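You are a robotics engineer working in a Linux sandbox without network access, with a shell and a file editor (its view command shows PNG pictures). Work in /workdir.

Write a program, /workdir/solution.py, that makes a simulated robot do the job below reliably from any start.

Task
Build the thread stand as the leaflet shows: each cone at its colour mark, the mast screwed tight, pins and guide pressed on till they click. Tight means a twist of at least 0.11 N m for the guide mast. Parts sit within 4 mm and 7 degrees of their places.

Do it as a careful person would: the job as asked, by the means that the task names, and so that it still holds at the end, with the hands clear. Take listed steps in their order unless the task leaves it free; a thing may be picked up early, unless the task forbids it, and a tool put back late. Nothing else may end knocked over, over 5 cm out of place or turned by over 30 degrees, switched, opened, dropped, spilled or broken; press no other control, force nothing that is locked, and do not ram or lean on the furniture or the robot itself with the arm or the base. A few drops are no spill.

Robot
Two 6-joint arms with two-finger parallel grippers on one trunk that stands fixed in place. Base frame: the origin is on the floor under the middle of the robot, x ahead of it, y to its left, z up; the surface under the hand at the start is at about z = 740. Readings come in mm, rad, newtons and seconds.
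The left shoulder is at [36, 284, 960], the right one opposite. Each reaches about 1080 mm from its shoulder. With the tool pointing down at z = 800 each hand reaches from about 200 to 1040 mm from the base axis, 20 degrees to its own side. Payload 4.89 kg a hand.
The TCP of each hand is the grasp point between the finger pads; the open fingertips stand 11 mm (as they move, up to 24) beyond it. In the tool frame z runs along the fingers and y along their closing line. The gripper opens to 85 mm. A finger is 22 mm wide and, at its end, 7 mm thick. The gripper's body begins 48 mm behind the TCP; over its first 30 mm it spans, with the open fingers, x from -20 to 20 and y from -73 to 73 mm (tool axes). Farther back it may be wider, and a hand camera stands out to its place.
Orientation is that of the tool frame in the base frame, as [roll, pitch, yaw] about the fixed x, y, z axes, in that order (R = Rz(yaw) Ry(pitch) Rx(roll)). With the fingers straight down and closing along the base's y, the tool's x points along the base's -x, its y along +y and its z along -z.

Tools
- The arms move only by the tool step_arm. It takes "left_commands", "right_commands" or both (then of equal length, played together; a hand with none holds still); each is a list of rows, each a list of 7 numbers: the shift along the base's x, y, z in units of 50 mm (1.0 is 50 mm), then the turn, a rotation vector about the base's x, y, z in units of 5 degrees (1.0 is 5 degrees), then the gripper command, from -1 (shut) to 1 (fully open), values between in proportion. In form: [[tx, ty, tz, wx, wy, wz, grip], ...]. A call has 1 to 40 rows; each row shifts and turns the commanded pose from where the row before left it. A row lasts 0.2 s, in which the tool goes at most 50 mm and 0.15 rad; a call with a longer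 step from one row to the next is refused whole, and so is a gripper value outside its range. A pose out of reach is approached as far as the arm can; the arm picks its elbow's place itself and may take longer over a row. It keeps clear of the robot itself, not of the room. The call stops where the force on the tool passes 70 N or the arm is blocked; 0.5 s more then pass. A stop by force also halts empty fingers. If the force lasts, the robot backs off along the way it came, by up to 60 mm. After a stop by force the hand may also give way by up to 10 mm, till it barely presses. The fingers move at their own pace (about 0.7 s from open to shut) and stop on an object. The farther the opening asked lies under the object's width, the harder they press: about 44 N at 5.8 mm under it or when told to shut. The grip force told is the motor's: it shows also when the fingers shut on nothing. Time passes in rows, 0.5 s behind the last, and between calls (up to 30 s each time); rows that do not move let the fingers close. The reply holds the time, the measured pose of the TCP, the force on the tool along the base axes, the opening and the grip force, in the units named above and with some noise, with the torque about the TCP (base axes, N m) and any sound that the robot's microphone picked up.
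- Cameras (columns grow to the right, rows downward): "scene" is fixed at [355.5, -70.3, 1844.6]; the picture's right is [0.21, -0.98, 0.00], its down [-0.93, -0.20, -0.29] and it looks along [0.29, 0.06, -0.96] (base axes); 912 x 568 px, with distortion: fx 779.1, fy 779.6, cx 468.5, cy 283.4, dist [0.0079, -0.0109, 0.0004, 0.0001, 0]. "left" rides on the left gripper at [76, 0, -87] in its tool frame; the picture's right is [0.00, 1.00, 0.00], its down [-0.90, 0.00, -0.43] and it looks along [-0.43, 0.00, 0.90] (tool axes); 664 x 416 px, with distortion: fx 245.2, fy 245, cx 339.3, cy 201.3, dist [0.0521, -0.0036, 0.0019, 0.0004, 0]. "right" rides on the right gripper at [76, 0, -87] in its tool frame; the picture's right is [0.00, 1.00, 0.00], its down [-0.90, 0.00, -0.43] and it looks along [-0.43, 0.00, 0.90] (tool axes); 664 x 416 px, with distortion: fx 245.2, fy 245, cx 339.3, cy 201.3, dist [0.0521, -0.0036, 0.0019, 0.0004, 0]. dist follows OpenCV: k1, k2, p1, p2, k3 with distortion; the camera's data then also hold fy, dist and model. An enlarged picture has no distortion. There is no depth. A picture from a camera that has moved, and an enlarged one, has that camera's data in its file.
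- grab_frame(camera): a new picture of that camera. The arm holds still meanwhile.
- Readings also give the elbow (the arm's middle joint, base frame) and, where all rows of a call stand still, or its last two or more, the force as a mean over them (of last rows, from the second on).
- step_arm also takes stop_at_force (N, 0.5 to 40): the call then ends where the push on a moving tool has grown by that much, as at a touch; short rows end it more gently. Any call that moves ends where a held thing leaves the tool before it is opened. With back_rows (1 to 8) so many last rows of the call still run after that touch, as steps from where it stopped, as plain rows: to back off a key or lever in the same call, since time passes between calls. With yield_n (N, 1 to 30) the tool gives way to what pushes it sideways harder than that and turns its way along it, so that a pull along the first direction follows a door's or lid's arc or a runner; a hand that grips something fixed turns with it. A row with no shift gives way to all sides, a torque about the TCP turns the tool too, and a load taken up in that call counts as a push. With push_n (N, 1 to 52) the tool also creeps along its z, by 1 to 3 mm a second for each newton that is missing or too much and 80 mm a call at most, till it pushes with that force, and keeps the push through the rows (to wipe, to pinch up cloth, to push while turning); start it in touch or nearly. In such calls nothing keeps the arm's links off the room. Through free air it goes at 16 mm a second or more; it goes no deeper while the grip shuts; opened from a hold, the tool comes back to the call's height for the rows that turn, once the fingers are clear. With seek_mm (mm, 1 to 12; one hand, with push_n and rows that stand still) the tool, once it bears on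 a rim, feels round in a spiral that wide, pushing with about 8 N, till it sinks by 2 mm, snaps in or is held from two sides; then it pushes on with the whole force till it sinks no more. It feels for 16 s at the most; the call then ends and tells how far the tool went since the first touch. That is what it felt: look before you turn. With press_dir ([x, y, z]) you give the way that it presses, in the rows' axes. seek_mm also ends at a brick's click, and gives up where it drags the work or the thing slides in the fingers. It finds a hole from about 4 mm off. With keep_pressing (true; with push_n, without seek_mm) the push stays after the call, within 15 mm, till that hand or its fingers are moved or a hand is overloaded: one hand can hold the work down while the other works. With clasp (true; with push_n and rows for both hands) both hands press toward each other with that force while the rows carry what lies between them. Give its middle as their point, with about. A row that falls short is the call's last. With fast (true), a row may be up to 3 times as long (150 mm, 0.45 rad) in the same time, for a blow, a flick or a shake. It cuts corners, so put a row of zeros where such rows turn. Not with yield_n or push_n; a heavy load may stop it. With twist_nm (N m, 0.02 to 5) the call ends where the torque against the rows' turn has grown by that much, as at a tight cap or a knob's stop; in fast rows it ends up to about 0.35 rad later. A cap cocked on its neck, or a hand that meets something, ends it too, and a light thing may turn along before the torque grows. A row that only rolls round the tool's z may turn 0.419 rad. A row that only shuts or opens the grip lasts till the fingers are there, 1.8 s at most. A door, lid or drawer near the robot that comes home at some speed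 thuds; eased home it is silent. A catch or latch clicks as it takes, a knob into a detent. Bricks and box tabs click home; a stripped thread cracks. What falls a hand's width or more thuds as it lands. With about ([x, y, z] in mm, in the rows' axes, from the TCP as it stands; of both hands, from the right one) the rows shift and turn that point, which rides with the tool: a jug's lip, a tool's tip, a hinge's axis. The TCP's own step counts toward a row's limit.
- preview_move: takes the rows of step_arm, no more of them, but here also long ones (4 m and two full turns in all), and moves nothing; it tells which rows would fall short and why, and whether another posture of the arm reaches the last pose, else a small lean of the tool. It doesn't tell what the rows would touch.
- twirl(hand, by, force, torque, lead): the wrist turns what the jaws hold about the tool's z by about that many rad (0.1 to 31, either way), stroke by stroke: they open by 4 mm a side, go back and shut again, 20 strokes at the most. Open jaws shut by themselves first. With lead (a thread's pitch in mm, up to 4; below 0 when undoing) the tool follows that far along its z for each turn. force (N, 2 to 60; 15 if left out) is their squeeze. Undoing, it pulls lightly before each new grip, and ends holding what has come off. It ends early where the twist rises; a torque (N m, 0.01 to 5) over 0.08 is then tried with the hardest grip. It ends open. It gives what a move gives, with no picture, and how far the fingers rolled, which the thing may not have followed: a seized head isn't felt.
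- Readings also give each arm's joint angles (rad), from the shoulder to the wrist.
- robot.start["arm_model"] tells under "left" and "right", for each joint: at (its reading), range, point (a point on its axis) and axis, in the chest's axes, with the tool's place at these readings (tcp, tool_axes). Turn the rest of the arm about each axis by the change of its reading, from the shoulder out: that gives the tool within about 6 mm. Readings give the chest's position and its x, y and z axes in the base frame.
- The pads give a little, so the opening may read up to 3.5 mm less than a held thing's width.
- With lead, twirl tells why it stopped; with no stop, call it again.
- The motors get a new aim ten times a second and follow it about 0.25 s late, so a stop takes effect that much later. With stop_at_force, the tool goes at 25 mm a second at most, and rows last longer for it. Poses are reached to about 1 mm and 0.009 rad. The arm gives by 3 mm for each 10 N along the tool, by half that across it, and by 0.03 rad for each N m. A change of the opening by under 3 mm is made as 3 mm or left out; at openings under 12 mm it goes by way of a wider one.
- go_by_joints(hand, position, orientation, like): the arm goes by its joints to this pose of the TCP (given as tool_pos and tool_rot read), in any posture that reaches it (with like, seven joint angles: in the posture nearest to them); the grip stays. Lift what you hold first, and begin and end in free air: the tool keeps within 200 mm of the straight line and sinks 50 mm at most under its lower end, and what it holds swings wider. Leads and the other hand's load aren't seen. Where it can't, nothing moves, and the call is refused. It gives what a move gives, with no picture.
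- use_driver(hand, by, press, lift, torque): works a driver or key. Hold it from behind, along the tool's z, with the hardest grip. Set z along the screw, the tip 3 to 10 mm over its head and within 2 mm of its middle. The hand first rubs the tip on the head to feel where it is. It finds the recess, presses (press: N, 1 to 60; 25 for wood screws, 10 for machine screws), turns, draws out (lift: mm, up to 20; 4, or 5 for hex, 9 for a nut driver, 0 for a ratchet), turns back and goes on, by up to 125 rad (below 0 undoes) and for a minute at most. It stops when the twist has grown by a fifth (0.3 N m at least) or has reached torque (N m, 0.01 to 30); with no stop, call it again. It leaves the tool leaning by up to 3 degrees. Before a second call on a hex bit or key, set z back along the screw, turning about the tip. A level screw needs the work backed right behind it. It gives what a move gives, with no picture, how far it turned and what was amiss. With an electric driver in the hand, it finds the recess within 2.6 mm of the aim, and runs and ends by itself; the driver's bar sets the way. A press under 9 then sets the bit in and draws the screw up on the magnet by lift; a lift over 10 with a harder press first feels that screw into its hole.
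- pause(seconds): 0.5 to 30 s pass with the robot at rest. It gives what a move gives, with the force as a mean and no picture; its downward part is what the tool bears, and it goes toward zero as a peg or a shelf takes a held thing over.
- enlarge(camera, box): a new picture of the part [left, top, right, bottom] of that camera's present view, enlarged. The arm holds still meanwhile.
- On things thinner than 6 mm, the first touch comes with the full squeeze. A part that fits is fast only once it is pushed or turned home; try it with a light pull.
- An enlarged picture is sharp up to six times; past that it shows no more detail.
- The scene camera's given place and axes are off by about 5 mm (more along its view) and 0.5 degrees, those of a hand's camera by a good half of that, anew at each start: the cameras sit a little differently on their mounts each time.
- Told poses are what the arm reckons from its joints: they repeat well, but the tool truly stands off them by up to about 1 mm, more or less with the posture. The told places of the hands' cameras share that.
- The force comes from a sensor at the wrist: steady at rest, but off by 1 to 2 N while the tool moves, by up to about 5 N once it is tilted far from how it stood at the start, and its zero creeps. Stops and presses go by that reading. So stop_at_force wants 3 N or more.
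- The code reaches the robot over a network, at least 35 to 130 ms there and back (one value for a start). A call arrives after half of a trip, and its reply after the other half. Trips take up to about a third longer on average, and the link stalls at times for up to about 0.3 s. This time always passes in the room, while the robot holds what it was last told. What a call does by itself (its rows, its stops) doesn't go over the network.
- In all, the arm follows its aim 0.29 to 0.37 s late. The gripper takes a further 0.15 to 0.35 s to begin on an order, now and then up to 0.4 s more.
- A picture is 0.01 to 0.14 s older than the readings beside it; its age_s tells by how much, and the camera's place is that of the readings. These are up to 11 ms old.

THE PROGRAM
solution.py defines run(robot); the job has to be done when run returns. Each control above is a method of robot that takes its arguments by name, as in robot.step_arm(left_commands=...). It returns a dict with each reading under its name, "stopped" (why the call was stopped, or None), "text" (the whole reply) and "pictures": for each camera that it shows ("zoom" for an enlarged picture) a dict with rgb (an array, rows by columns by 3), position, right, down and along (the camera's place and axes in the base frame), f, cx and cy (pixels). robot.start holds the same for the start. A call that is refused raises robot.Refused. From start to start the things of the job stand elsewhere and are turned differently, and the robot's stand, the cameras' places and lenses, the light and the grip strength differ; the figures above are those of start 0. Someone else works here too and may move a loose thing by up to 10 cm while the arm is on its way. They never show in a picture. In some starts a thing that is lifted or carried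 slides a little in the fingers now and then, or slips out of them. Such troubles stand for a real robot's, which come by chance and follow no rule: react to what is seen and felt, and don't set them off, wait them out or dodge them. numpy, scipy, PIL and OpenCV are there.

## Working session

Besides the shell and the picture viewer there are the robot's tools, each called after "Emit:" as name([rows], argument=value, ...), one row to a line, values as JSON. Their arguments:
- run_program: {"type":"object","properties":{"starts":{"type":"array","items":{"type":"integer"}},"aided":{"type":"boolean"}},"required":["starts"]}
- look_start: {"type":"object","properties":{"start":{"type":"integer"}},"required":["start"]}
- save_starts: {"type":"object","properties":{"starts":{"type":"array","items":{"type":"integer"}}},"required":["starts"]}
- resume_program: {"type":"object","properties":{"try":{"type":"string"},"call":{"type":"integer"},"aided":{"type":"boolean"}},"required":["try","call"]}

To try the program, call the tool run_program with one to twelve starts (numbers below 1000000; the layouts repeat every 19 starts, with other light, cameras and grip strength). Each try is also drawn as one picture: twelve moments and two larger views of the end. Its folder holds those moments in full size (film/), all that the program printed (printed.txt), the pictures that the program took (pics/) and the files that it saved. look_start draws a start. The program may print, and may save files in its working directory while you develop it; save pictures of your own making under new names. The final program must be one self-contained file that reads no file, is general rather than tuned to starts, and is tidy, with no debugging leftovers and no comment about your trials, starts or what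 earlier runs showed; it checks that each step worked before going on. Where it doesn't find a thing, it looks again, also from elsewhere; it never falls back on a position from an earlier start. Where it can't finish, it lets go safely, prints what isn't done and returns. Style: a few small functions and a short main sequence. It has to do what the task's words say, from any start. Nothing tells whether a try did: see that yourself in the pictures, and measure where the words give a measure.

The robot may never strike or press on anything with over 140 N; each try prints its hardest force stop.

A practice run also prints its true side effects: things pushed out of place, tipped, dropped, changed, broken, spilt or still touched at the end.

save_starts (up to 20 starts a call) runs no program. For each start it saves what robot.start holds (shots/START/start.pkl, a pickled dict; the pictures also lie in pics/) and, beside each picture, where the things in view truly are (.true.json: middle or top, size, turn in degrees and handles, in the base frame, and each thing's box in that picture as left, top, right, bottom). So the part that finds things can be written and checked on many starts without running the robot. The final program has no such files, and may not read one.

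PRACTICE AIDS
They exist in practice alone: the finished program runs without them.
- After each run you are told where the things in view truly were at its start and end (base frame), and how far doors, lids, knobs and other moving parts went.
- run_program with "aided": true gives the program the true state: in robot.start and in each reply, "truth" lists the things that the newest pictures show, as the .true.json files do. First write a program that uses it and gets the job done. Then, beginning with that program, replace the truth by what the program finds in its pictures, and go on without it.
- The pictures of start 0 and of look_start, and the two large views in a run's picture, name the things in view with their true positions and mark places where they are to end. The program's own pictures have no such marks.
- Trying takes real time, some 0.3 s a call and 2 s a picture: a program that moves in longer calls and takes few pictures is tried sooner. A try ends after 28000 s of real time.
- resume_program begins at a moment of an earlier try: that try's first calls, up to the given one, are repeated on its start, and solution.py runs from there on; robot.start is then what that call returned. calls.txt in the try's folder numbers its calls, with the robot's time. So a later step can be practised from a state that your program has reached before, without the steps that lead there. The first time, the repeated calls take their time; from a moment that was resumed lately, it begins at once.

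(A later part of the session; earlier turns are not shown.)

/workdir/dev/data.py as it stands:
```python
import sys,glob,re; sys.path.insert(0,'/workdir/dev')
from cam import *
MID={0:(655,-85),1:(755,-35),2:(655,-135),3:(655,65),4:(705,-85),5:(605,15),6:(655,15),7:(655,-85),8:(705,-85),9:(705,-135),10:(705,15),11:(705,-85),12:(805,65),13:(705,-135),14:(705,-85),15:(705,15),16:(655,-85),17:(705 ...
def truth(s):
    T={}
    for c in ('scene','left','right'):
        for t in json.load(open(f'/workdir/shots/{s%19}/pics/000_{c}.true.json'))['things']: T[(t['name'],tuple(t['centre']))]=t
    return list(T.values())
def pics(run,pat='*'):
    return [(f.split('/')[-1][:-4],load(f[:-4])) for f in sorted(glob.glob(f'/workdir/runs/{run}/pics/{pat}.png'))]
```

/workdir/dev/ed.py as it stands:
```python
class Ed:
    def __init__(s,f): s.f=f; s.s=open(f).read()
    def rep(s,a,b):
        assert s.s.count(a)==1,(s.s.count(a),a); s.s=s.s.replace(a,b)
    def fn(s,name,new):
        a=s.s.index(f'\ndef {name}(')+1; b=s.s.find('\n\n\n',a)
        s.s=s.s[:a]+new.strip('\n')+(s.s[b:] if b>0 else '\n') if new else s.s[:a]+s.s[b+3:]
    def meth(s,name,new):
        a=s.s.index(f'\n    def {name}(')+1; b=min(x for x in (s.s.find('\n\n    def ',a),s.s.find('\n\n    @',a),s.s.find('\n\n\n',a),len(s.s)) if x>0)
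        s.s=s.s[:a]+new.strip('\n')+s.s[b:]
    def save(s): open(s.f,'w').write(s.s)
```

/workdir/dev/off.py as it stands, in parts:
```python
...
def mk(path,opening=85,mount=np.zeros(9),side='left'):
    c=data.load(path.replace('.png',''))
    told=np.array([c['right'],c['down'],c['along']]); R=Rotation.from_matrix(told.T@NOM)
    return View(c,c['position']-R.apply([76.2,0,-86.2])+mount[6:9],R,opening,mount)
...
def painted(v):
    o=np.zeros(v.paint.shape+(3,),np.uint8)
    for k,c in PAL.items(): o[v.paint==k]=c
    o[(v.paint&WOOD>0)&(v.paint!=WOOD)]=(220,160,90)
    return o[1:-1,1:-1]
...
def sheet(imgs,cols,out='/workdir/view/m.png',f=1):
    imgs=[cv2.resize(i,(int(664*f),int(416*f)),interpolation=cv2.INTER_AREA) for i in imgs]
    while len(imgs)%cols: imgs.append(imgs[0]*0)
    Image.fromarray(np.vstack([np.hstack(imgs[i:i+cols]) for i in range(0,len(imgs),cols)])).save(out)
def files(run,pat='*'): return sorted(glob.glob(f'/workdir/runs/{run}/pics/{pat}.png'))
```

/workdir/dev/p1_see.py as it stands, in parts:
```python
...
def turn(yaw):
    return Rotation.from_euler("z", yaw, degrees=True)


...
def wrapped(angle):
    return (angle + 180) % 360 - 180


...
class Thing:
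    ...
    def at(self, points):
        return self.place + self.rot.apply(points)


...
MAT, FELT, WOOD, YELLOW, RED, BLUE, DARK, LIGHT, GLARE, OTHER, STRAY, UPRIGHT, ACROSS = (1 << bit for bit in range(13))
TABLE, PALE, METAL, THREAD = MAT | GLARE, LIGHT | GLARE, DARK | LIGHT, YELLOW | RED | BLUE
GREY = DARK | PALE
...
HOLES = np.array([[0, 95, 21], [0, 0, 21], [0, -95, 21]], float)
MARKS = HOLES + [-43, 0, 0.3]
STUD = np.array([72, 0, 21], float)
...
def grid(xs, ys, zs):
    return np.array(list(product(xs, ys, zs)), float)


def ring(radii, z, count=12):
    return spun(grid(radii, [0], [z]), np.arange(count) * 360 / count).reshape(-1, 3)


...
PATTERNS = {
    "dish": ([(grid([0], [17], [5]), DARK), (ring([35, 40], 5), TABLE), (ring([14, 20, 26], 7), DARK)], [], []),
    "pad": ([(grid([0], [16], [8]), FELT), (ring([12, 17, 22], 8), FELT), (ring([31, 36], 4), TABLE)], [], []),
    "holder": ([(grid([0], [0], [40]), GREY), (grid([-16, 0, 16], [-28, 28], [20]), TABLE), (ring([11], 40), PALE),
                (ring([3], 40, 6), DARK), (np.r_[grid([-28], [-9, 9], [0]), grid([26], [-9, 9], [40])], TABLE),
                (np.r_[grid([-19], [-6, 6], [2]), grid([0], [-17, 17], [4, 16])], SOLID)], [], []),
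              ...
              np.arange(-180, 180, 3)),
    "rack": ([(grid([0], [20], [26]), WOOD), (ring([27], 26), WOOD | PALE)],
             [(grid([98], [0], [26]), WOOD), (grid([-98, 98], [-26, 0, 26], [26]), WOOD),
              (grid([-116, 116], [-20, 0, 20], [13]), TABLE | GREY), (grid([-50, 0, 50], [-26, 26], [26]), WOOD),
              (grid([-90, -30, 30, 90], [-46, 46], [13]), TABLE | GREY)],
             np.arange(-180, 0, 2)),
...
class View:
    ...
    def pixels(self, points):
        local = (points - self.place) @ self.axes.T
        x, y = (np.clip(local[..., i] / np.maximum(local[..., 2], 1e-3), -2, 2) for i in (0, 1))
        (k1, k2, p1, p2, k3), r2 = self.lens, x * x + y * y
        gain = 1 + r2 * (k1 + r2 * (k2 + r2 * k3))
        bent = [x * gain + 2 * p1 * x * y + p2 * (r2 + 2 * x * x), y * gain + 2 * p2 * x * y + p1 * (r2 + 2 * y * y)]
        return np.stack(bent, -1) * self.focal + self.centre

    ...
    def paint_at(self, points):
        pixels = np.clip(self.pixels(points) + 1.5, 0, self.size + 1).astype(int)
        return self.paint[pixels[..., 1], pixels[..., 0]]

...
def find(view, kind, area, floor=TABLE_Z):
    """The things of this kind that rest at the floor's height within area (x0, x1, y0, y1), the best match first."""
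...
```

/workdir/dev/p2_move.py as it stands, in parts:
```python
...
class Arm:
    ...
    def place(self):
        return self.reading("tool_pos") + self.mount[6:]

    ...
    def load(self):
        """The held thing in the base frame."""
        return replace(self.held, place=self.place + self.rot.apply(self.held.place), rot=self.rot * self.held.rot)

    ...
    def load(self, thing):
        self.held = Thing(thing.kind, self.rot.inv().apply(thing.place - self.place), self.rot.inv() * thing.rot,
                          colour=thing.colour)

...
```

```bash
cd /workdir; grep -h -B4 -A1 "left the tool" runs/019_start21[0679]/log.txt | cut -c1-260
```

```text
 592.3 == ('cone', 1)
 592.3 grasp cone right [989.9 -489.1 837.9 -15.0  8.0  0.0] 37
 597.5 seen [989.0 -490.9 740.0] [-2.5 -1.4 0.0] 0.0 0.84
 601.3 low [0.2 -0.2 -0.9 -0.3 0.3 -0.1] [0.1 -0.1 0.0] 0.67
 608.9   reply right thud, thud stopped in row 12 (right hand): the held thing left the tool; the commanded pose is now the measured one [789.4 -211.1 1000.9  14.0  8.4  -0.4] [-0.4 -0.3 0.1] 0.0 22.3
 608.9 TROUBLE the cone is not in the jaws
--
 645.6 == ('cone', 2)
 645.6 grasp cone right [645.8 -229.2 838.0 -15.0  0.0  0.0] 38
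 648.1 seen [642.4 -232.7 740.0] [-3.4 -3.4 0.0] 0.0 0.78
 651.9 low [-0.6 -0.4 0.5 0.2 -0.0 0.1] [-0.3 0.0 0.0] 0.71
 655.5   reply right None stopped in row 3 (right hand): the held thing left the tool; the commanded pose is now the measured one [641.5 -232.9 868.7 -14.8  0.0  -0.1] [-0.7 -0.7 0.2] 27.7 28.6
 656.4 TROUBLE the cone is not in the jaws
--
 684.3 == ('guide', 1)
 684.3 grasp guide right [580.1 -490.9 767.9 -140.1  8.0  0.0] 33
 691.3 seen [577.0 -495.3 740.0] [-1.7 -3.4 0.0] -0.4 0.79
 694.5 low [0.1 -0.0 0.1 -0.2 0.2 0.2] [0.3 0.3 0.0] 0.69
 700.7   reply right thud stopped in row 5 (right hand): the held thing left the tool; the commanded pose is now the measured one [521.5 -464.9 884.8 -134.5  8.1  -0.1] [-0.5 -0.4 -0.3] 0.0 24.2
 700.7 TROUBLE the guide is not in the jaws
--
 644.6 seen [725.4 -363.9 740.0] [-7.8 8.3 0.0] 0.0 0.81
 644.6 grasp cone right [725.4 -363.9 838.0 -15.0  0.0  0.0] 39
 646.2 seen [725.3 -364.2 740.0] [-0.1 -0.3 0.0] 0.0 0.8
 650.1 low [0.8 0.0 0.5 -0.1 -0.3 -0.2] [-0.2 0.1 0.0] 0.72
 656.1   reply right None stopped in row 5 (right hand): the held thing left the tool; the commanded pose is now the measured one [676.0 -193.1 972.2 -30.4  0.3  -0.2] [-1.3 0.2 0.1] 20.8 1.8
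 656.1 TROUBLE the cone is not in the jaws
--
  96.9 == ('pin', 1)
  96.9 grasp pin left [827.1 206.4 827.0 -60.0  0.0  0.0] 38
 100.5 seen [826.6 206.2 746.0] [-0.5 -0.2 0.0] 0.0 0.65
 105.1 low [0.5 -0.3 -0.4 0.1 -0.0 0.1] [0.2 0.1 0.0] 0.63
 112.6   reply left thud stopped in row 11 (left hand): the held thing left the tool; the commanded pose is now the measured one [678.9 14.0 959.4 -12.6 -0.3  0.1] [0.2 0.3 0.4] 0.0 23.8
 112.6 TROUBLE the pin is not in the jaws
--
 597.2 == ('cone', 0)
 597.2 grasp cone right [781.0 -348.0 838.0  0.0  0.0  0.0] 37
 604.6 seen [780.4 -347.7 740.0] [-0.6 0.3 0.0] 0.0 0.73
 609.3 low [-0.0 0.3 -0.7 0.2 0.4 -0.1] [-0.2 0.1 0.0] 0.65
 615.9   reply right thud stopped in row 8 (right hand): the held thing left the tool; the commanded pose is now the measured one [699.5 -205.0 1000.5  0.2  0.5  -0.5] [-0.2 0.0 -0.1] 18.5 1.6
 615.9 TROUBLE the cone is not in the jaws
--
 657.0 == ('cone', 1)
 657.0 grasp cone right [849.2 -445.6 837.9 -60.0  8.0  0.0] 35
 662.0 seen [848.2 -445.4 740.0] [-1.8 1.6 0.0] 0.0 0.76
 665.8 low [-0.2 -0.1 -0.5 0.3 0.3 0.3] [0.2 0.1 0.0] 0.61
 672.0   reply right thud stopped in row 6 (right hand): the held thing left the tool; the commanded pose is now the measured one [763.4 -386.8 1000.6 -48.0  8.3  -0.1] [-0.3 -0.1 -0.7] 24.7 1.8
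 672.0 TROUBLE the cone is not in the jaws
```

```bash
cd /workdir; awk '$1<121' runs/019_start209/log.txt | cut -c1-230 | grep -v aimed | head -50; ls runs/019_start209/ runs/019_start209/film
```

```text
  27.6 survey [] [('d', 855, 284), ('r', 809, 110), ('l', 891, -141), ('d', 516, 32), ('d', 575, 145), ('p', 556, 275), ('p', 728, 312), ('h', 633, -338), ('g', 528, -318), ('h', 882, -423), ('cr', 742, -378), ('cy', 727, -284), (
  39.6 calib 20 [-1.3 1.5 3.1 -0.3 -0.1 0.4 -1.2 -0.9 0.5 0.6] [0.08, 0.21]
  58.6 calib 20 [1.9 -0.4 6.9 0.1 0.5 -0.6 -3.3 -1.3 1.4 -0.7] [0.12, 0.35]
  58.6 marks ['yellow', 'red', 'blue'] [653.4 -86.6 740.0]
  58.6 == ('pin', 0)
  58.6 grasp pin left [805.5 185.3 827.0 -60.0  0.0  0.0] 39
  65.6 seen [808.4 179.8 746.0] [2.9 -5.5 0.0] 0.0 0.62
  70.1 low [-0.4 -0.0 0.5 0.1 -0.3 0.2] [0.1 -0.5 0.0] 0.58
  77.7 socket [-0.8 0.3 0.0] 0.94
  77.7 held [0.1 -0.7 -1.0][-0.1 0.8 -0.0] 0.46 | [-0.5 -0.6 -0.0][-0.0 0.4 -0.0] 0.45 | 
  82.3 tap (0, 0) [0.3 -0.0 -3.6] [0.6 -0.3 1.7]
  84.6   reply left snap None [654.3  9.0 828.4  0.1  0.5 -0.1] [-3.3 1.9 31.0] 11.9 42.8
  84.6 press [654.3  9.0 828.4] snap [-3.3 1.9 31.0]
  85.9   ease 7.9 828.4826127769127
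  86.8   ease 4.2 828.4826127769127
  87.7   ease 0.8999999999999999 828.4826127769127
  90.7 CONFIRM pin [-1.1 0.0 0.2] [-0.0 0.5 0.0] 0.69 1
  90.7 == ('pin', 1)
  90.7 grasp pin left [811.2 131.9 827.0 -60.0  0.0  0.0] 38
  94.3 seen [809.6 131.7 746.0] [-1.6 -0.2 0.0] 0.0 0.71
  98.9 low [0.1 -0.0 -0.0 0.1 -0.3 0.2] [0.3 -0.7 0.0] 0.57
 107.2 socket [0.0 0.2 0.0] 0.94
 107.2 held [-0.9 -0.9 -1.0][0.1 0.9 0.0] 0.46 | [-1.3 -1.0 -0.1][0.2 0.4 -0.0] 0.44 | 
 112.0 tap (0, 0) [-0.1 -0.5 -4.2] [-0.3 -2.2 2.3]
 114.3   reply left snap None [654.8 -86.2 827.4 -0.1  0.4  0.3] [-2.4 0.7 30.7] 11.9 42.9
 114.3 press [654.8 -86.2 827.4] snap [-2.4 0.7 30.7]
 115.6   ease 10.5 827.4826127769127
 116.5   ease 4.1 827.4826127769127
 117.4   ease 1.2999999999999998 827.5826127769127
 120.8 CONFIRM pin [1.5 0.3 -0.6] [0.2 0.6 -0.0] 0.6 1
 120.8 == ('pin', 2)
 120.8 grasp pin left [812.4 85.1 826.8 -90.0 16.0  0.0] 32
runs/019_start209/:
calls.txt
film
film.png
fits.pkl
log.txt
pics
printed.txt
solution.py

runs/019_start209/film:
00_0s.png
01_23s.png
02_72s.png
03_96s.png
04_121s.png
05_150s.png
06_211s.png
07_264s.png
08_328s.png
09_406s.png
10_556s.png
11_622s.png
```

View /workdir/runs/019_start209/film.png

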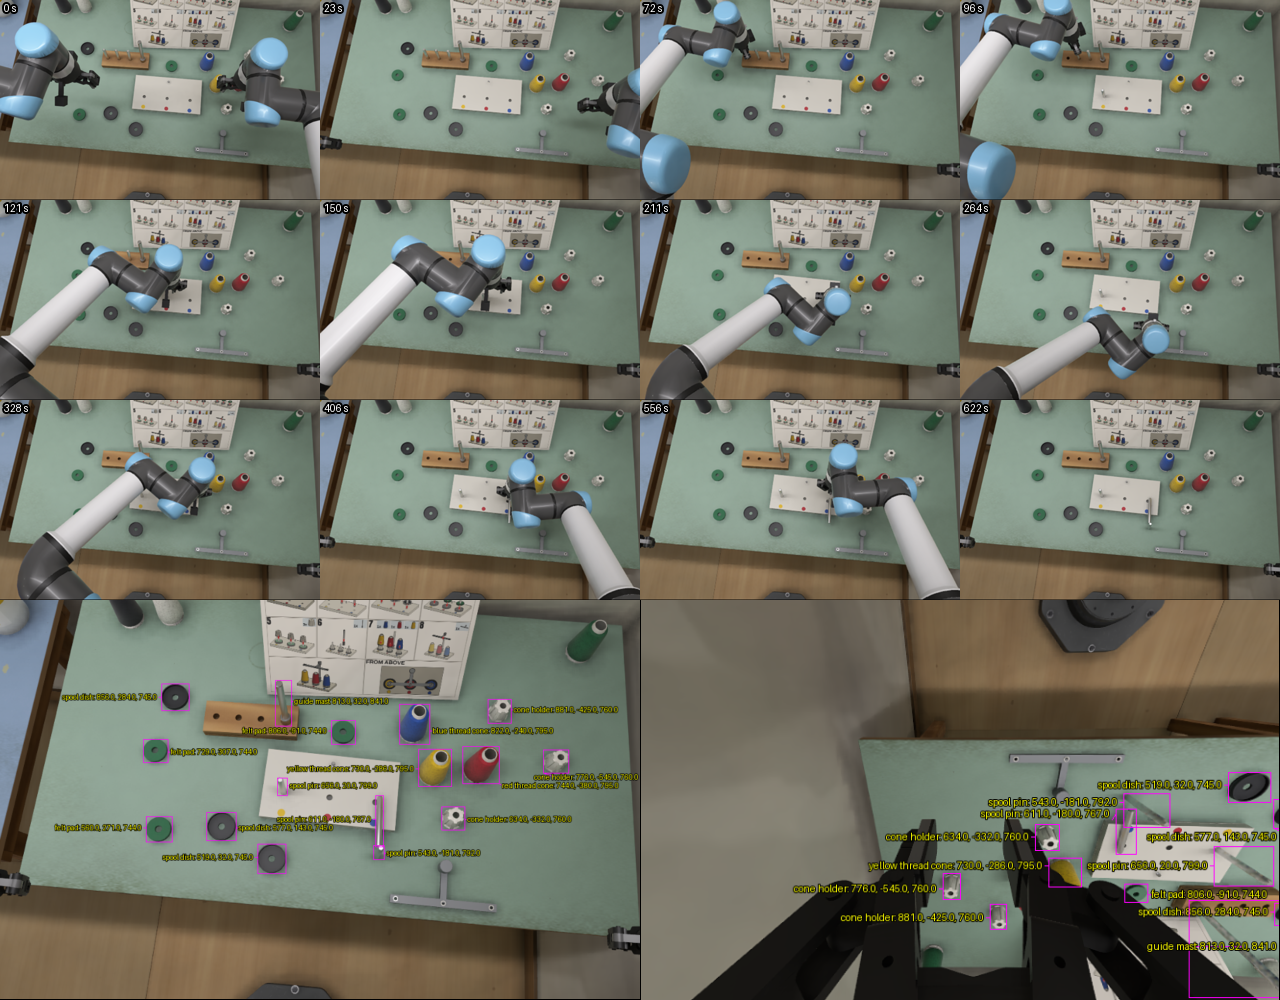

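```bash
cd /workdir; cat runs/019_start209/printed.txt | cut -c1-200; sed -n 1,3p runs/019_start209/calls.txt | cut -c1-200; awk '{print}' runs/019_start209/calls.txt | sed -n 75,110p | cut -c1-150; ls runs/019_start209/pics/*.png | sed -n 20,60p | xargs -n1 basename | tr '\n' ' '
```

```text
Stopped: the pin does not go on. Not done: pin, dish, dish, dish, pad, pad, pad, holder, holder, holder, mast, cone, cone, cone, guide
 138.9 TROUBLE the pin is not in the jaws
 142.5 TROUBLE the pin is not at its place
 253.1 TROUBLE the pin does not go on
 367.9 TROUBLE the pin does not go on
 489.8 TROUBLE the pin does not go on
 604.7 TROUBLE the pin does not go on
1 1.9 s step_arm
2 3.6 s step_arm
3 3.7 s grab_frame
75 112.0 s step_arm
76 114.3 s step_arm
77 115.6 s step_arm
78 116.5 s step_arm
79 117.4 s step_arm
80 119.5 s step_arm
81 120.8 s step_arm
82 120.9 s enlarge
83 126.1 s step_arm
84 126.2 s grab_frame
85 126.7 s enlarge
86 127.7 s step_arm
87 130.6 s step_arm
88 130.7 s enlarge
89 132.8 s step_arm
90 134.1 s step_arm
91 135.0 s step_arm
92 138.9 s step_arm
93 140.2 s step_arm
94 140.3 s enlarge
95 142.5 s step_arm
96 142.6 s enlarge
97 144.2 s step_arm
98 145.5 s step_arm
99 147.6 s step_arm
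100 147.7 s grab_frame
101 148.5 s enlarge
102 148.9 s enlarge
103 149.3 s enlarge
104 149.6 s enlarge
105 150.3 s enlarge
106 150.8 s enlarge
107 153.3 s step_arm
108 153.4 s grab_frame
109 153.8 s enlarge
110 154.9 s step_arm
046_left.png 049_left.png 050_zoom.png 053_zoom.png 060_zoom.png 061_zoom.png 062_zoom.png 073_zoom.png 075_left.png 076_zoom.png 080_zoom.png 087_zoom.png 088_zoom.png 089_zoom.png 100_zoom.png 102_left.png 103_zoom.png 107_zoom.png 114_zoom.png 117_zoom.png 121_left.png 122_zoom.png 123_zoom.png 124_zoom.png 125_zoom.png 126_zoom.png 128_zoom.png 130_left.png 131_zoom.png 134_zoom.png 140_zoom.png 141_zoom.png 142_zoom.png 152_zoom.png 153_zoom.png 154_zoom.png 179_zoom.png 180_zoom.png 181_zoom.png 230_left.png 231_zoom.png 
```

```bash
cd /workdir; cat > dev/t30.py <<'E'
from off import *
ims=[]
for n in ['075_left','100_zoom','102_left','114_zoom','117_zoom','121_left','124_zoom','130_left','140_zoom']:
    v=mk(f'/workdir/runs/019_start209/pics/{n}.png',mount=np.array([1.9,-0.4,6.9,0.1,0.5,-0.6,-3.3,-1.3,1.4]))
    pl=Thing('plate',np.array([653.4,-86.6,740]),turn(-0.7))
    img=v.picture['rgb'].copy()
    for p in np.r_[HOLES,MARKS,[STUD]]:
        u=v.pixels(pl.at(p)); cv2.circle(img,(int(u[0]),int(u[1])),3,(255,0,255),1)
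    cv2.putText(img,n,(5,20),0,0.7,(255,255,0),2)
    ims.append(img)
sheet(ims,3,f=0.75)
E
cd dev && python3 t30.py
```

```text
(no output)
```

View /workdir/view/m.png

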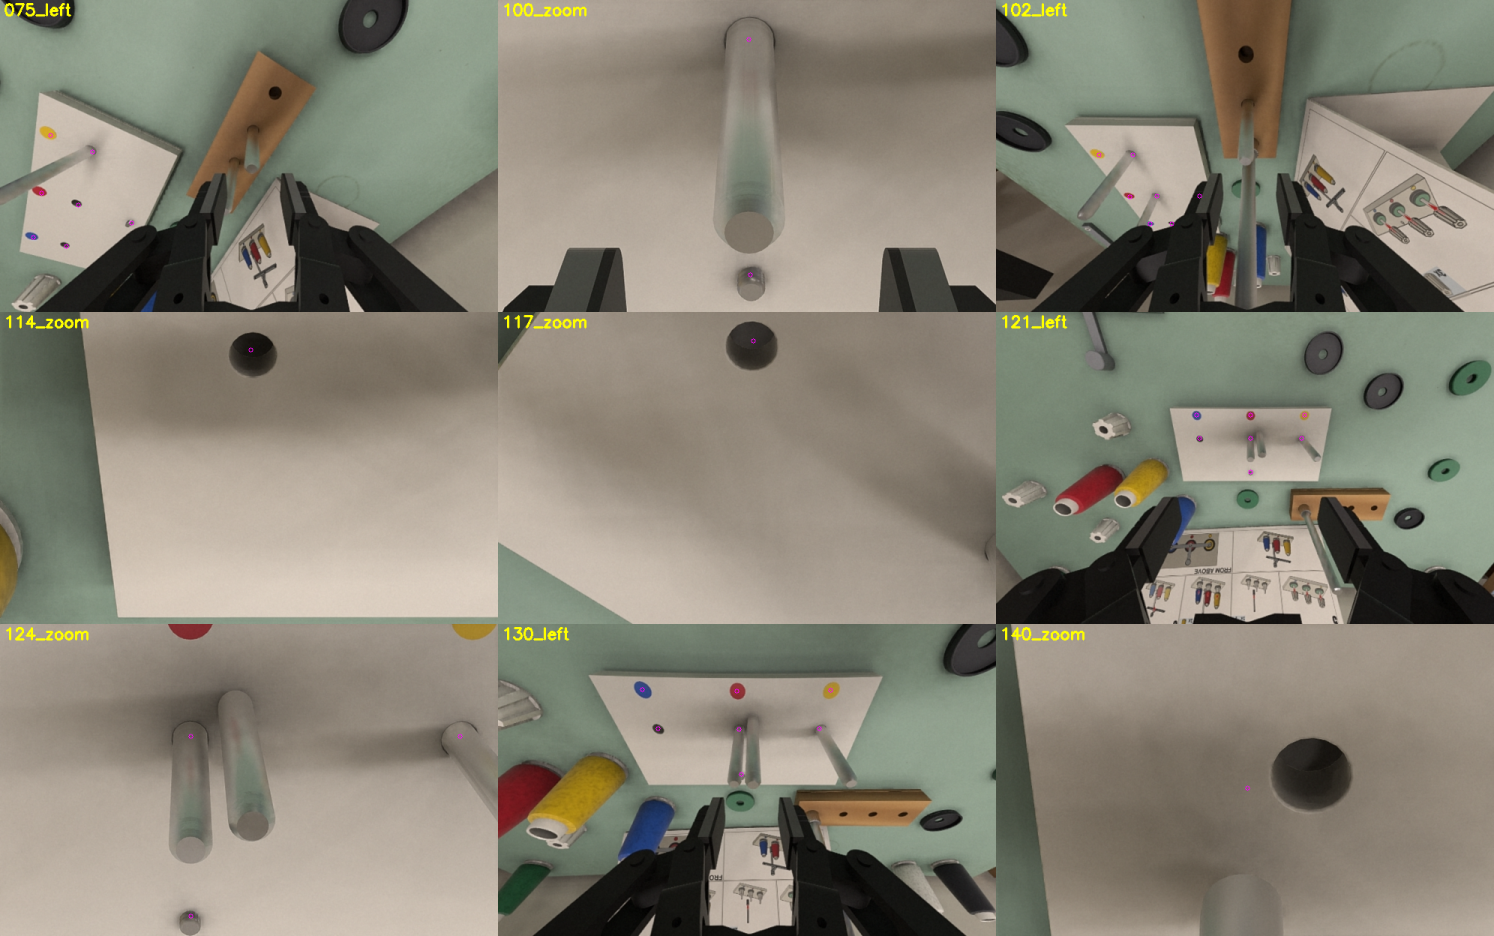

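```bash
cd /workdir; cat > dev/t31.py <<'E'
from off import *
fs=files('019_start220','*left')[:6]
ims=[]
for f in fs:
    v=mk(f)
    r=find(v,'rack',(400,1100,-700,700))
    print(f[-12:],[(t.place.round(),round(t.yaw),round(t.score,2)) for t in r[:2]])
    ims+= [v.picture['rgb'],painted(v)]
sheet(ims[2:10],4,f=0.6)
E
cd dev && python3 t31.py; head -5 ../runs/019_start220/log.txt | cut -c1-400
```

```text
000_left.png [(array([795., 252., 740.]), -92, np.float64(0.36))]
003_left.png [(array([794., 221., 740.]), -90, np.float64(1.0)), (array([792., 269., 740.]), -87, np.float64(0.33))]
007_left.png [(array([797., 240., 740.]), -90, np.float64(0.44))]
009_left.png [(array([800., 238., 740.]), -88, np.float64(0.5))]
012_left.png [(array([804., 225., 740.]), -87, np.float64(0.67)), (array([803., 266., 740.]), -92, np.float64(0.42))]
014_left.png []
  29.6 survey ['pin', 'mast', 'rack'] [('d', 543, 361), ('d', 658, 376), ('p', 924, 240), ('l', 936, -49), ('d', 556, 36), ('p', 686, 160), ('p', 564, 221), ('h', 697, -282), ('cy', 811, -397), ('g', 602, -360), ('h', 853, -84), ('h', 835, -303), ('cr', 919, -412), ('cb', 854, -202)]
  54.1 survey ['pin', 'mast', 'rack'] [('l', 936, -49), ('d', 547, 361), ('d', 659, 377), ('p', 689, 172), ('p', 926, 251), ('d', 556, 36), ('p', 563, 221), ('h', 838, -301), ('h', 701, -282), ('h', 854, -87), ('cy', 816, -399), ('g', 601, -360), ('cb', 853, -213), ('cr', 919, -411)]
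  81.2 survey ['pin', 'mast', 'rack'] [('l', 936, -49), ('cy', 816, -399), ('d', 654, 376), ('d', 543, 361), ('p', 561, 232), ('d', 557, 43), ('p', 925, 250), ('h', 706, -282), ('p', 687, 160), ('h', 853, -87), ('g', 609, -357), ('h', 838, -303), ('cb', 857, -202), ('cr', 919, -412)]
  93.9 calib 20 [-0.8 -0.1 3.2 0.2 -0.0 0.1 3.2 -0.3 0.4 0.2] [0.07, 0.16]
 111.3 calib 20 [0.3 -0.3 -7.1 0.2 -0.1 0.0 1.8 -0.7 1.1 0.1] [0.08, 0.19]
```

View /workdir/view/m.png

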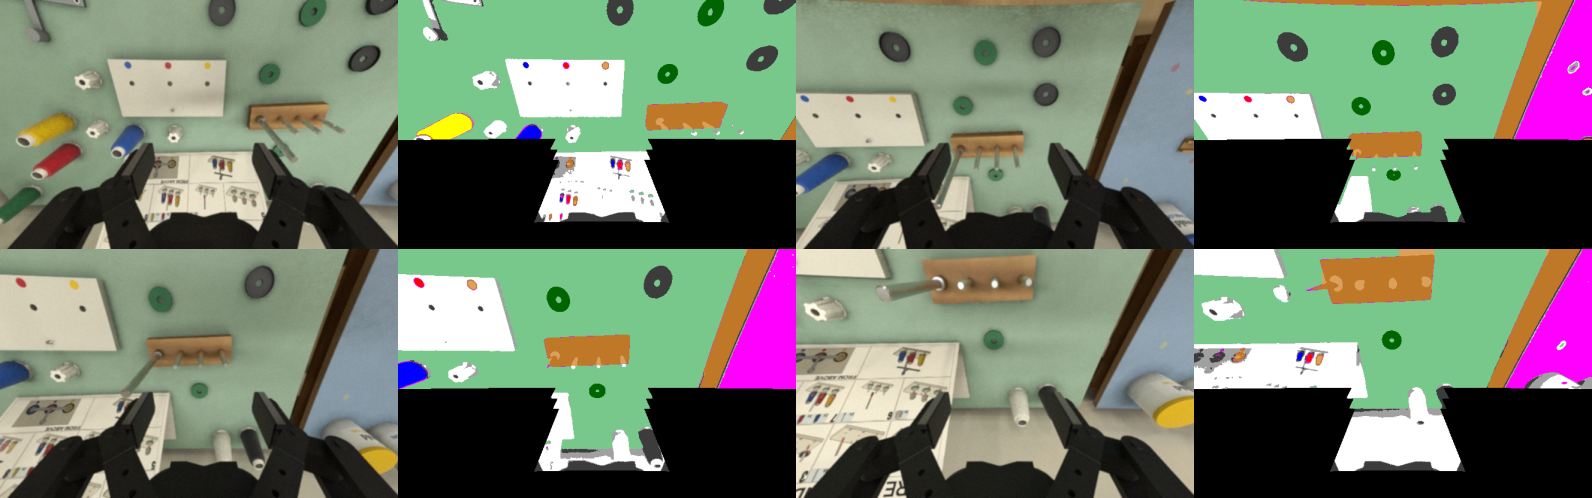

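```bash
cd /workdir; cat > dev/t31.py <<'E'
from off import *
fs=files('019_start220','*left')[1:5]
ims=[]
for f in fs:
    v=mk(f)
    r=find(v,'rack',(400,1100,-700,700))[0]
    img=painted(v).copy()
    for pts,col in PATTERNS['rack'][1]+PATTERNS['rack'][0][1:]:
        P=r.at(pts); pa=v.paint_at(P); print(f[-12:],(pa&col>0).astype(int),end=' ')
        for u,ok in zip(v.pixels(P),pa&col>0): cv2.circle(img,(int(u[0]),int(u[1])),1,(0,0,0) if ok else (255,0,0),-1)
    print()
    c=v.pixels(r.place).astype(int); x0=np.clip(c[0]-110,0,664-220);y0=np.clip(c[1]-69,0,416-138)
    ims+= [v.picture['rgb'][y0:y0+138,x0:x0+220],img[y0:y0+138,x0:x0+220]]
    print(v.place,v.picture['f'],v.lens)
sheet(ims,4,f=0.6)
E
cd dev && python3 t31.py
```

```text
003_left.png [1] 003_left.png [1 1 1 1 1 1] 003_left.png [1 1 1 1 1 1] 003_left.png [1 1 1 1 1 1] 003_left.png [1 1 1 1 1 1 1 1] 003_left.png [1 1 1 1 1 1 1 1 1 1 1 1] 
[ 632.    -0.8 1133.7] 245.2 [ 0.05 -0.    0.    0.    0.  ]
007_left.png [1] 007_left.png [0 0 0 1 1 1] 007_left.png [1 1 1 1 0 0] 007_left.png [1 1 1 1 1 1] 007_left.png [1 1 1 1 1 1 1 0] 007_left.png [1 1 1 1 1 1 1 1 1 1 1 1] 
[ 556.5  264.4 1099.4] 245.2 [ 0.05 -0.    0.    0.    0.  ]
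009_left.png [1] 009_left.png [0 0 0 1 1 1] 009_left.png [1 1 1 1 1 1] 009_left.png [1 1 1 1 1 1] 009_left.png [1 1 1 1 1 1 1 1] 009_left.png [1 1 1 1 1 1 1 1 1 1 1 1] 
[ 687.4  263.7 1098.7] 245.2 [ 0.05 -0.    0.    0.    0.  ]
012_left.png [1] 012_left.png [1 1 1 0 1 0] 012_left.png [1 1 1 1 1 1] 012_left.png [1 1 1 1 1 1] 012_left.png [0 1 1 1 1 1 1 1] 012_left.png [1 1 1 1 1 1 1 1 1 1 1 1] 
[ 787.4  263.5 1086.5] 245.2 [ 0.05 -0.    0.    0.    0.  ]
```

View /workdir/view/m.png

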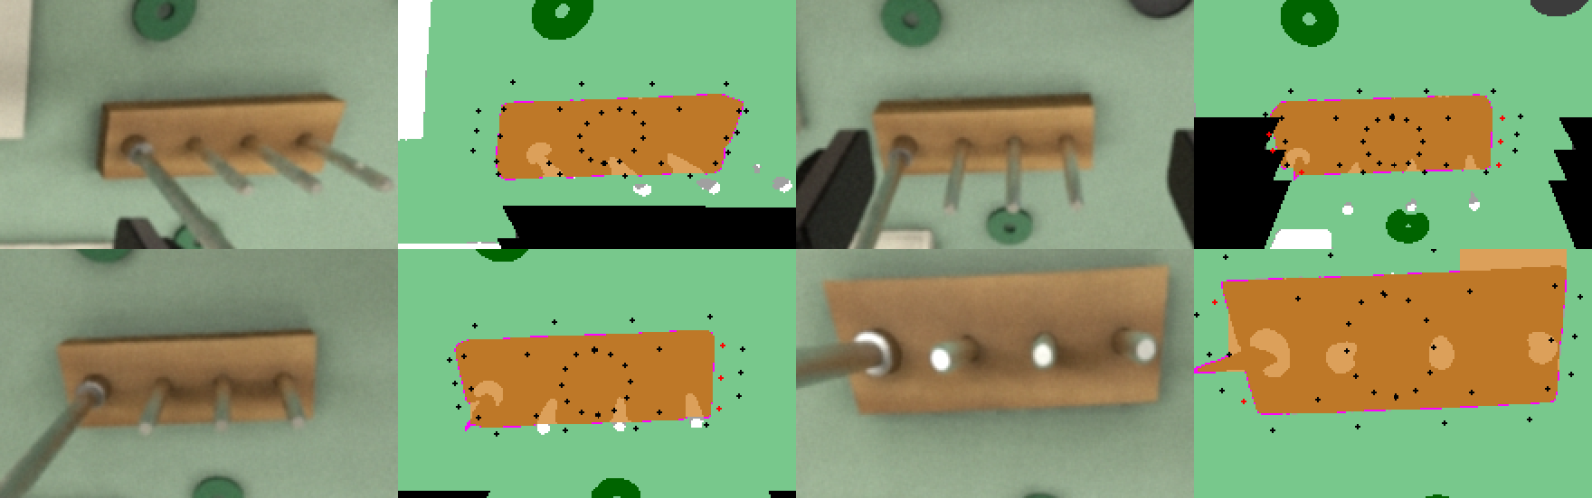

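```bash
cd /workdir; ls runs | sed 's/_start.*//' | uniq -c | tail -12; nproc; ls shots | wc -l; python3 - <<'E'
import json,glob
f=sorted(glob.glob('/workdir/shots/0/pics/*scene.true.json'))[0]
d=json.load(open(f))
for t in (d if isinstance(d,list) else d.get('things',d)): print(t['name'],t.get('size'),t.get('centre'))
E
ls runs/019_start211/pics | head -12; ls runs/018*/pics | head -8
```

```text
      3 008
      3 009
      1 010
      1 011
      1 012
      3 013
      6 014
     12 015
      6 016
      8 017
      8 018
     12 019
2
19
spool dish [58.0, 58.0, 10.0] [577.0, 143.0, 745.0]
felt pad [51.0, 51.0, 8.0] [806.0, -91.0, 744.0]
cone holder [43.0, 43.0, 40.0] [634.0, -332.0, 760.0]
yellow thread cone [58.0, 58.0, 110.0] [730.0, -286.0, 795.0]
spool dish [58.0, 58.0, 10.0] [519.0, 32.0, 745.0]
felt pad [51.0, 51.0, 8.0] [560.0, 271.0, 744.0]
cone holder [43.0, 43.0, 40.0] [776.0, -545.0, 760.0]
red thread cone [58.0, 58.0, 110.0] [744.0, -380.0, 795.0]
spool dish [58.0, 58.0, 10.0] [856.0, 284.0, 745.0]
felt pad [51.0, 51.0, 8.0] [729.0, 307.0, 744.0]
cone holder [43.0, 43.0, 40.0] [881.0, -425.0, 760.0]
blue thread cone [58.0, 58.0, 110.0] [822.0, -240.0, 795.0]
spool pin [12.0, 12.0, 105.0] [810.0, 182.0, 798.0]
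spool pin [12.0, 12.0, 105.0] [811.0, 134.0, 798.0]
spool pin [12.0, 12.0, 105.0] [812.0, 86.0, 798.0]
guide mast [22.0, 21.0, 190.0] [813.0, 32.0, 841.0]
000_left.json
000_left.png
000_right.json
000_right.png
000_scene.json
000_scene.png
003_left.json
003_left.png
007_left.json
007_left.png
009_left.json
009_left.png
runs/018_start108/pics:
000_left.json
000_left.png
000_right.json
000_right.png
000_scene.json
000_scene.png
003_left.json
```

```bash
cd /workdir; cat > dev/t32.py <<'E'
from off import *
import json,re,os,sys
from multiprocessing import Pool
N={"spool dish":"dish","felt pad":"pad","cone holder":"holder","thread cone":"cone","thread guide":"guide"}
def truth(l):
    T={}
    for f in glob.glob(f'/workdir/shots/{l}/pics/*.true.json'):
        d=json.load(open(f))
        for t in (d if isinstance(d,list) else d.get('things',d)): T[(t['name'],*t['centre'])]=t
    out=[]; pins=[]
    for t in T.values():
        k=[v for n,v in N.items() if n in t['name']]
        if k and k[0]!='guide': out.append((k[0],np.array(t['centre'][:2])))
        if 'mast' in t['name']: mast=np.array(t['centre'][:2])
        if 'pin' in t['name']: pins.append(t['centre'][:2])
    return out,pins,T
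def job(d):
    s=int(d.split('start')[1]); tr,pins,T=truth(s%19)
    fs=sorted(glob.glob(d+'/pics/*_left.png')+glob.glob(d+'/pics/*_right.png'))
    fs=[f for f in fs if '000_' not in f][1:9]
    res={k:[] for k in KINDS}
    for f in fs:
        v=mk(f)
        for k in KINDS: res[k]+=[(*t.place[:2],t.yaw,t.score) for t in find(v,k,(400,1150,-750,700))]
    return d,s,res
KINDS=sys.argv[1].split(',')
if __name__=='__main__':
    ds={int(d.split('start')[1]):d for d in sorted(glob.glob('/workdir/runs/01[4-9]_start*'))+sorted(glob.glob('/workdir/runs/02*_start*'))}
    with Pool(2) as p: R=p.map(job,list(ds.values()))
    pickle.dump(R,open('/tmp/t32.pkl','wb'))
E
cd dev; time python3 t32.py rack,guide,dish,pad,holder,cone,leaflet; cat > t33.py <<'E'
from t32 import *
R=pickle.load(open('/tmp/t32.pkl','rb'))
for k in KINDS:
    best=[];second=[]
    for d,s,res in R:
        tr,pins,T=truth(s%19); a=np.array(res[k]).reshape(-1,4)
        if k in('rack','guide','leaflet'):
            if not len(a): best.append((0,s)); continue
            objs=[a[a[:,3].argmax(),:2]]
        else: objs=[p for kk,p in tr if kk==k]
        for p in objs:
            sc=sorted(a[np.hypot(*(a[:,:2]-p).T)<25,3])[::-1]+[0,0]
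            best.append((round(sc[0],2),s)); second.append(sc[1])
    print(k,len(best),'worst',[(float(a),b) for a,b in sorted(best)[:8]],'second pct',np.percentile(second,[5,25,50]))
E
python3 t33.py rack,guide,dish,pad,holder,cone,leaflet
```

```text
rack 47 worst [(0.67, 220), (0.8, 14), (0.83, 3), (0.83, 101), (0.83, 211), (1.0, 0), (1.0, 1), (1.0, 2)] second pct [0.59 0.83 1.  ]
guide 47 worst [(0.92, 0), (0.92, 1), (0.92, 2), (0.92, 3), (0.92, 4), (0.92, 5), (0.92, 6), (0.92, 7)] second pct [0.   0.   0.83]
dish 141 worst [(0.97, 1), (1.0, 0), (1.0, 0), (1.0, 0), (1.0, 1), (1.0, 1), (1.0, 2), (1.0, 2)] second pct [0. 1. 1.]
pad 141 worst [(0.93, 6), (0.96, 101), (0.96, 215), (1.0, 0), (1.0, 0), (1.0, 0), (1.0, 1), (1.0, 1)] second pct [0. 1. 1.]
holder 141 worst [(0.67, 4), (0.67, 213), (0.83, 0), (0.83, 1), (0.83, 1), (0.83, 2), (0.83, 18), (0.83, 101)] second pct [0.5  0.78 0.83]
cone 141 worst [(0.88, 103), (0.94, 102), (0.94, 106), (0.94, 111), (0.94, 212), (1.0, 0), (1.0, 0), (1.0, 0)] second pct [0.35 0.88 1.  ]
leaflet 47 worst [(0.91, 0), (0.91, 9), (0.91, 15), (0.91, 104), (0.91, 110), (0.91, 114), (0.91, 209), (0.91, 218)] second pct [0.33 0.39 0.39]
real	2m34.349s
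user	4m45.821s
sys	0m16.573s
```

```bash
cd /workdir/dev; cp /tmp/t32.pkl /tmp/t32_old.pkl; cat > t34.py <<'E'
import sys; sys.argv=['',"rack"]
from t32 import *
for name in ('/tmp/t32_old.pkl','/tmp/t32.pkl'):
    R=pickle.load(open(name,'rb')); E=[]
    for d,s,res in R:
        tr,pins,T=truth(s%19)
        mast=[np.array(t['centre'][:2]) for t in T.values() if 'mast' in t['name']][0]
        far=max(map(np.array,pins),key=lambda p:np.hypot(*(p-mast)))
        if np.hypot(*(far-mast))<140: continue
        c=(far+mast)/2; yaw=np.degrees(np.arctan2(*(mast-far)[::-1]))
        for x,y,w,sc in res['rack']:
            if sc>0.75: E.append((np.hypot(x-c[0],y-c[1]),abs(wrapped(w-yaw)),s))
    E=np.array(E); print(len(E),np.percentile(E[:,0],[50,90,99,100]),np.percentile(E[:,1],[50,90,99,100]))
E
python3 - <<'E'
from ed import Ed
e=Ed('p1_see.py')
e.rep('''    "rack": ([(grid([0], [20], [26]), WOOD), (ring([27], 26), WOOD | PALE)],
             [(grid([98], [0], [26]), WOOD), (grid([-98, 98], [-26, 0, 26], [26]), WOOD),
              (grid([-116, 116], [-20, 0, 20], [13]), TABLE | GREY), (grid([-50, 0, 50], [-26, 26], [26]), WOOD),''',
'''    "rack": ([(grid([0], [20], [26]), WOOD), (ring([25], 26), WOOD | PALE)],
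             [(grid([92], [0], [26]), WOOD), (grid([-92, 92], [-23, 0, 23], [26]), WOOD),
              (grid([-114, 114], [-20, 0, 20], [13]), TABLE | GREY), (grid([-50, 0, 50], [-25, 25], [26]), WOOD),''')
e.save()
E
python3 t32.py rack; python3 t33.py rack; python3 t34.py
```

```text
rack 47 worst [(1.0, 0), (1.0, 1), (1.0, 2), (1.0, 3), (1.0, 4), (1.0, 5), (1.0, 6), (1.0, 7)] second pct [0.8 1.  1. ]
94 [ 3.63  6.99 14.45 17.03] [0.82 2.   3.41 4.29]
119 [ 4.5   8.73 16.77 19.52] [ 0.97  2.96  9.56 10.  ]
```

```bash
cd /workdir/dev; python3 - <<'E'
from ed import Ed
e=Ed('p1_see.py')
e.rep('''[(grid([92], [0], [26]), WOOD), (grid([-92, 92], [-23, 0, 23], [26]), WOOD),''','''[(grid([93], [0], [26]), WOOD), (grid([-93, 93], [-26, 0, 26], [26]), WOOD),''')
e.rep('''(grid([-50, 0, 50], [-25, 25], [26]), WOOD),''','''(grid([-50, 0, 50], [-26, 26], [26]), WOOD),''')
e.rep('''(grid([-90, -30, 30, 90], [-46, 46], [13]), TABLE | GREY)],''','''(grid([-90, -30, 30, 90], [-45, 45], [13]), TABLE | GREY)],''')
e.save()
E
python3 t32.py rack; python3 t33.py rack; python3 t34.py; python3 - <<'E'
import sys; sys.argv=['',"holder"]
from t32 import *
R=pickle.load(open('/tmp/t32_old.pkl','rb'))
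for k in ('holder','cone','dish','pad'):
  F=[]
  for d,s,res in R:
    tr,pins,T=truth(s%19)
    for x,y,w,sc in res[k]:
        if all(np.hypot(x-p[0],y-p[1])>30 for kk,p in tr if kk==k) and sc>0.5: F.append((round(sc,2),s,int(x),int(y)))
  print(k,len(F),[tuple(map(float,f)) for f in sorted(F)[::-1][:8]])
E
```

```text
rack 47 worst [(1.0, 0), (1.0, 1), (1.0, 2), (1.0, 3), (1.0, 4), (1.0, 5), (1.0, 6), (1.0, 7)] second pct [0.78 1.   1.  ]
94 [ 3.63  6.99 14.45 17.03] [0.82 2.   3.41 4.29]
112 [ 3.97  8.45 15.97 18.51] [0.99 2.75 5.23 8.24]
holder 1 [(0.67, 210.0, 925.0, 40.0)]
cone 5 [(0.62, 216.0, 863.0, -343.0), (0.62, 102.0, 863.0, -343.0), (0.62, 7.0, 874.0, -339.0), (0.56, 6.0, 980.0, -297.0), (0.55, 216.0, 877.0, -435.0)]
dish 69 [(0.68, 216.0, 1038.0, 413.0), (0.66, 110.0, 843.0, 34.0), (0.66, 103.0, 1092.0, 411.0), (0.66, 0.0, 1039.0, 406.0), (0.65, 113.0, 1096.0, 409.0), (0.65, 13.0, 1090.0, 367.0), (0.65, 9.0, 1087.0, 358.0), (0.64, 108.0, 1093.0, 357.0)]
pad 7 [(0.54, 18.0, 1094.0, -596.0), (0.53, 106.0, 1089.0, -593.0), (0.52, 8.0, 1105.0, -597.0), (0.51, 209.0, 1046.0, -599.0), (0.51, 108.0, 1097.0, -649.0), (0.51, 4.0, 1103.0, -603.0), (0.5, 17.0, 1096.0, -500.0)]
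```

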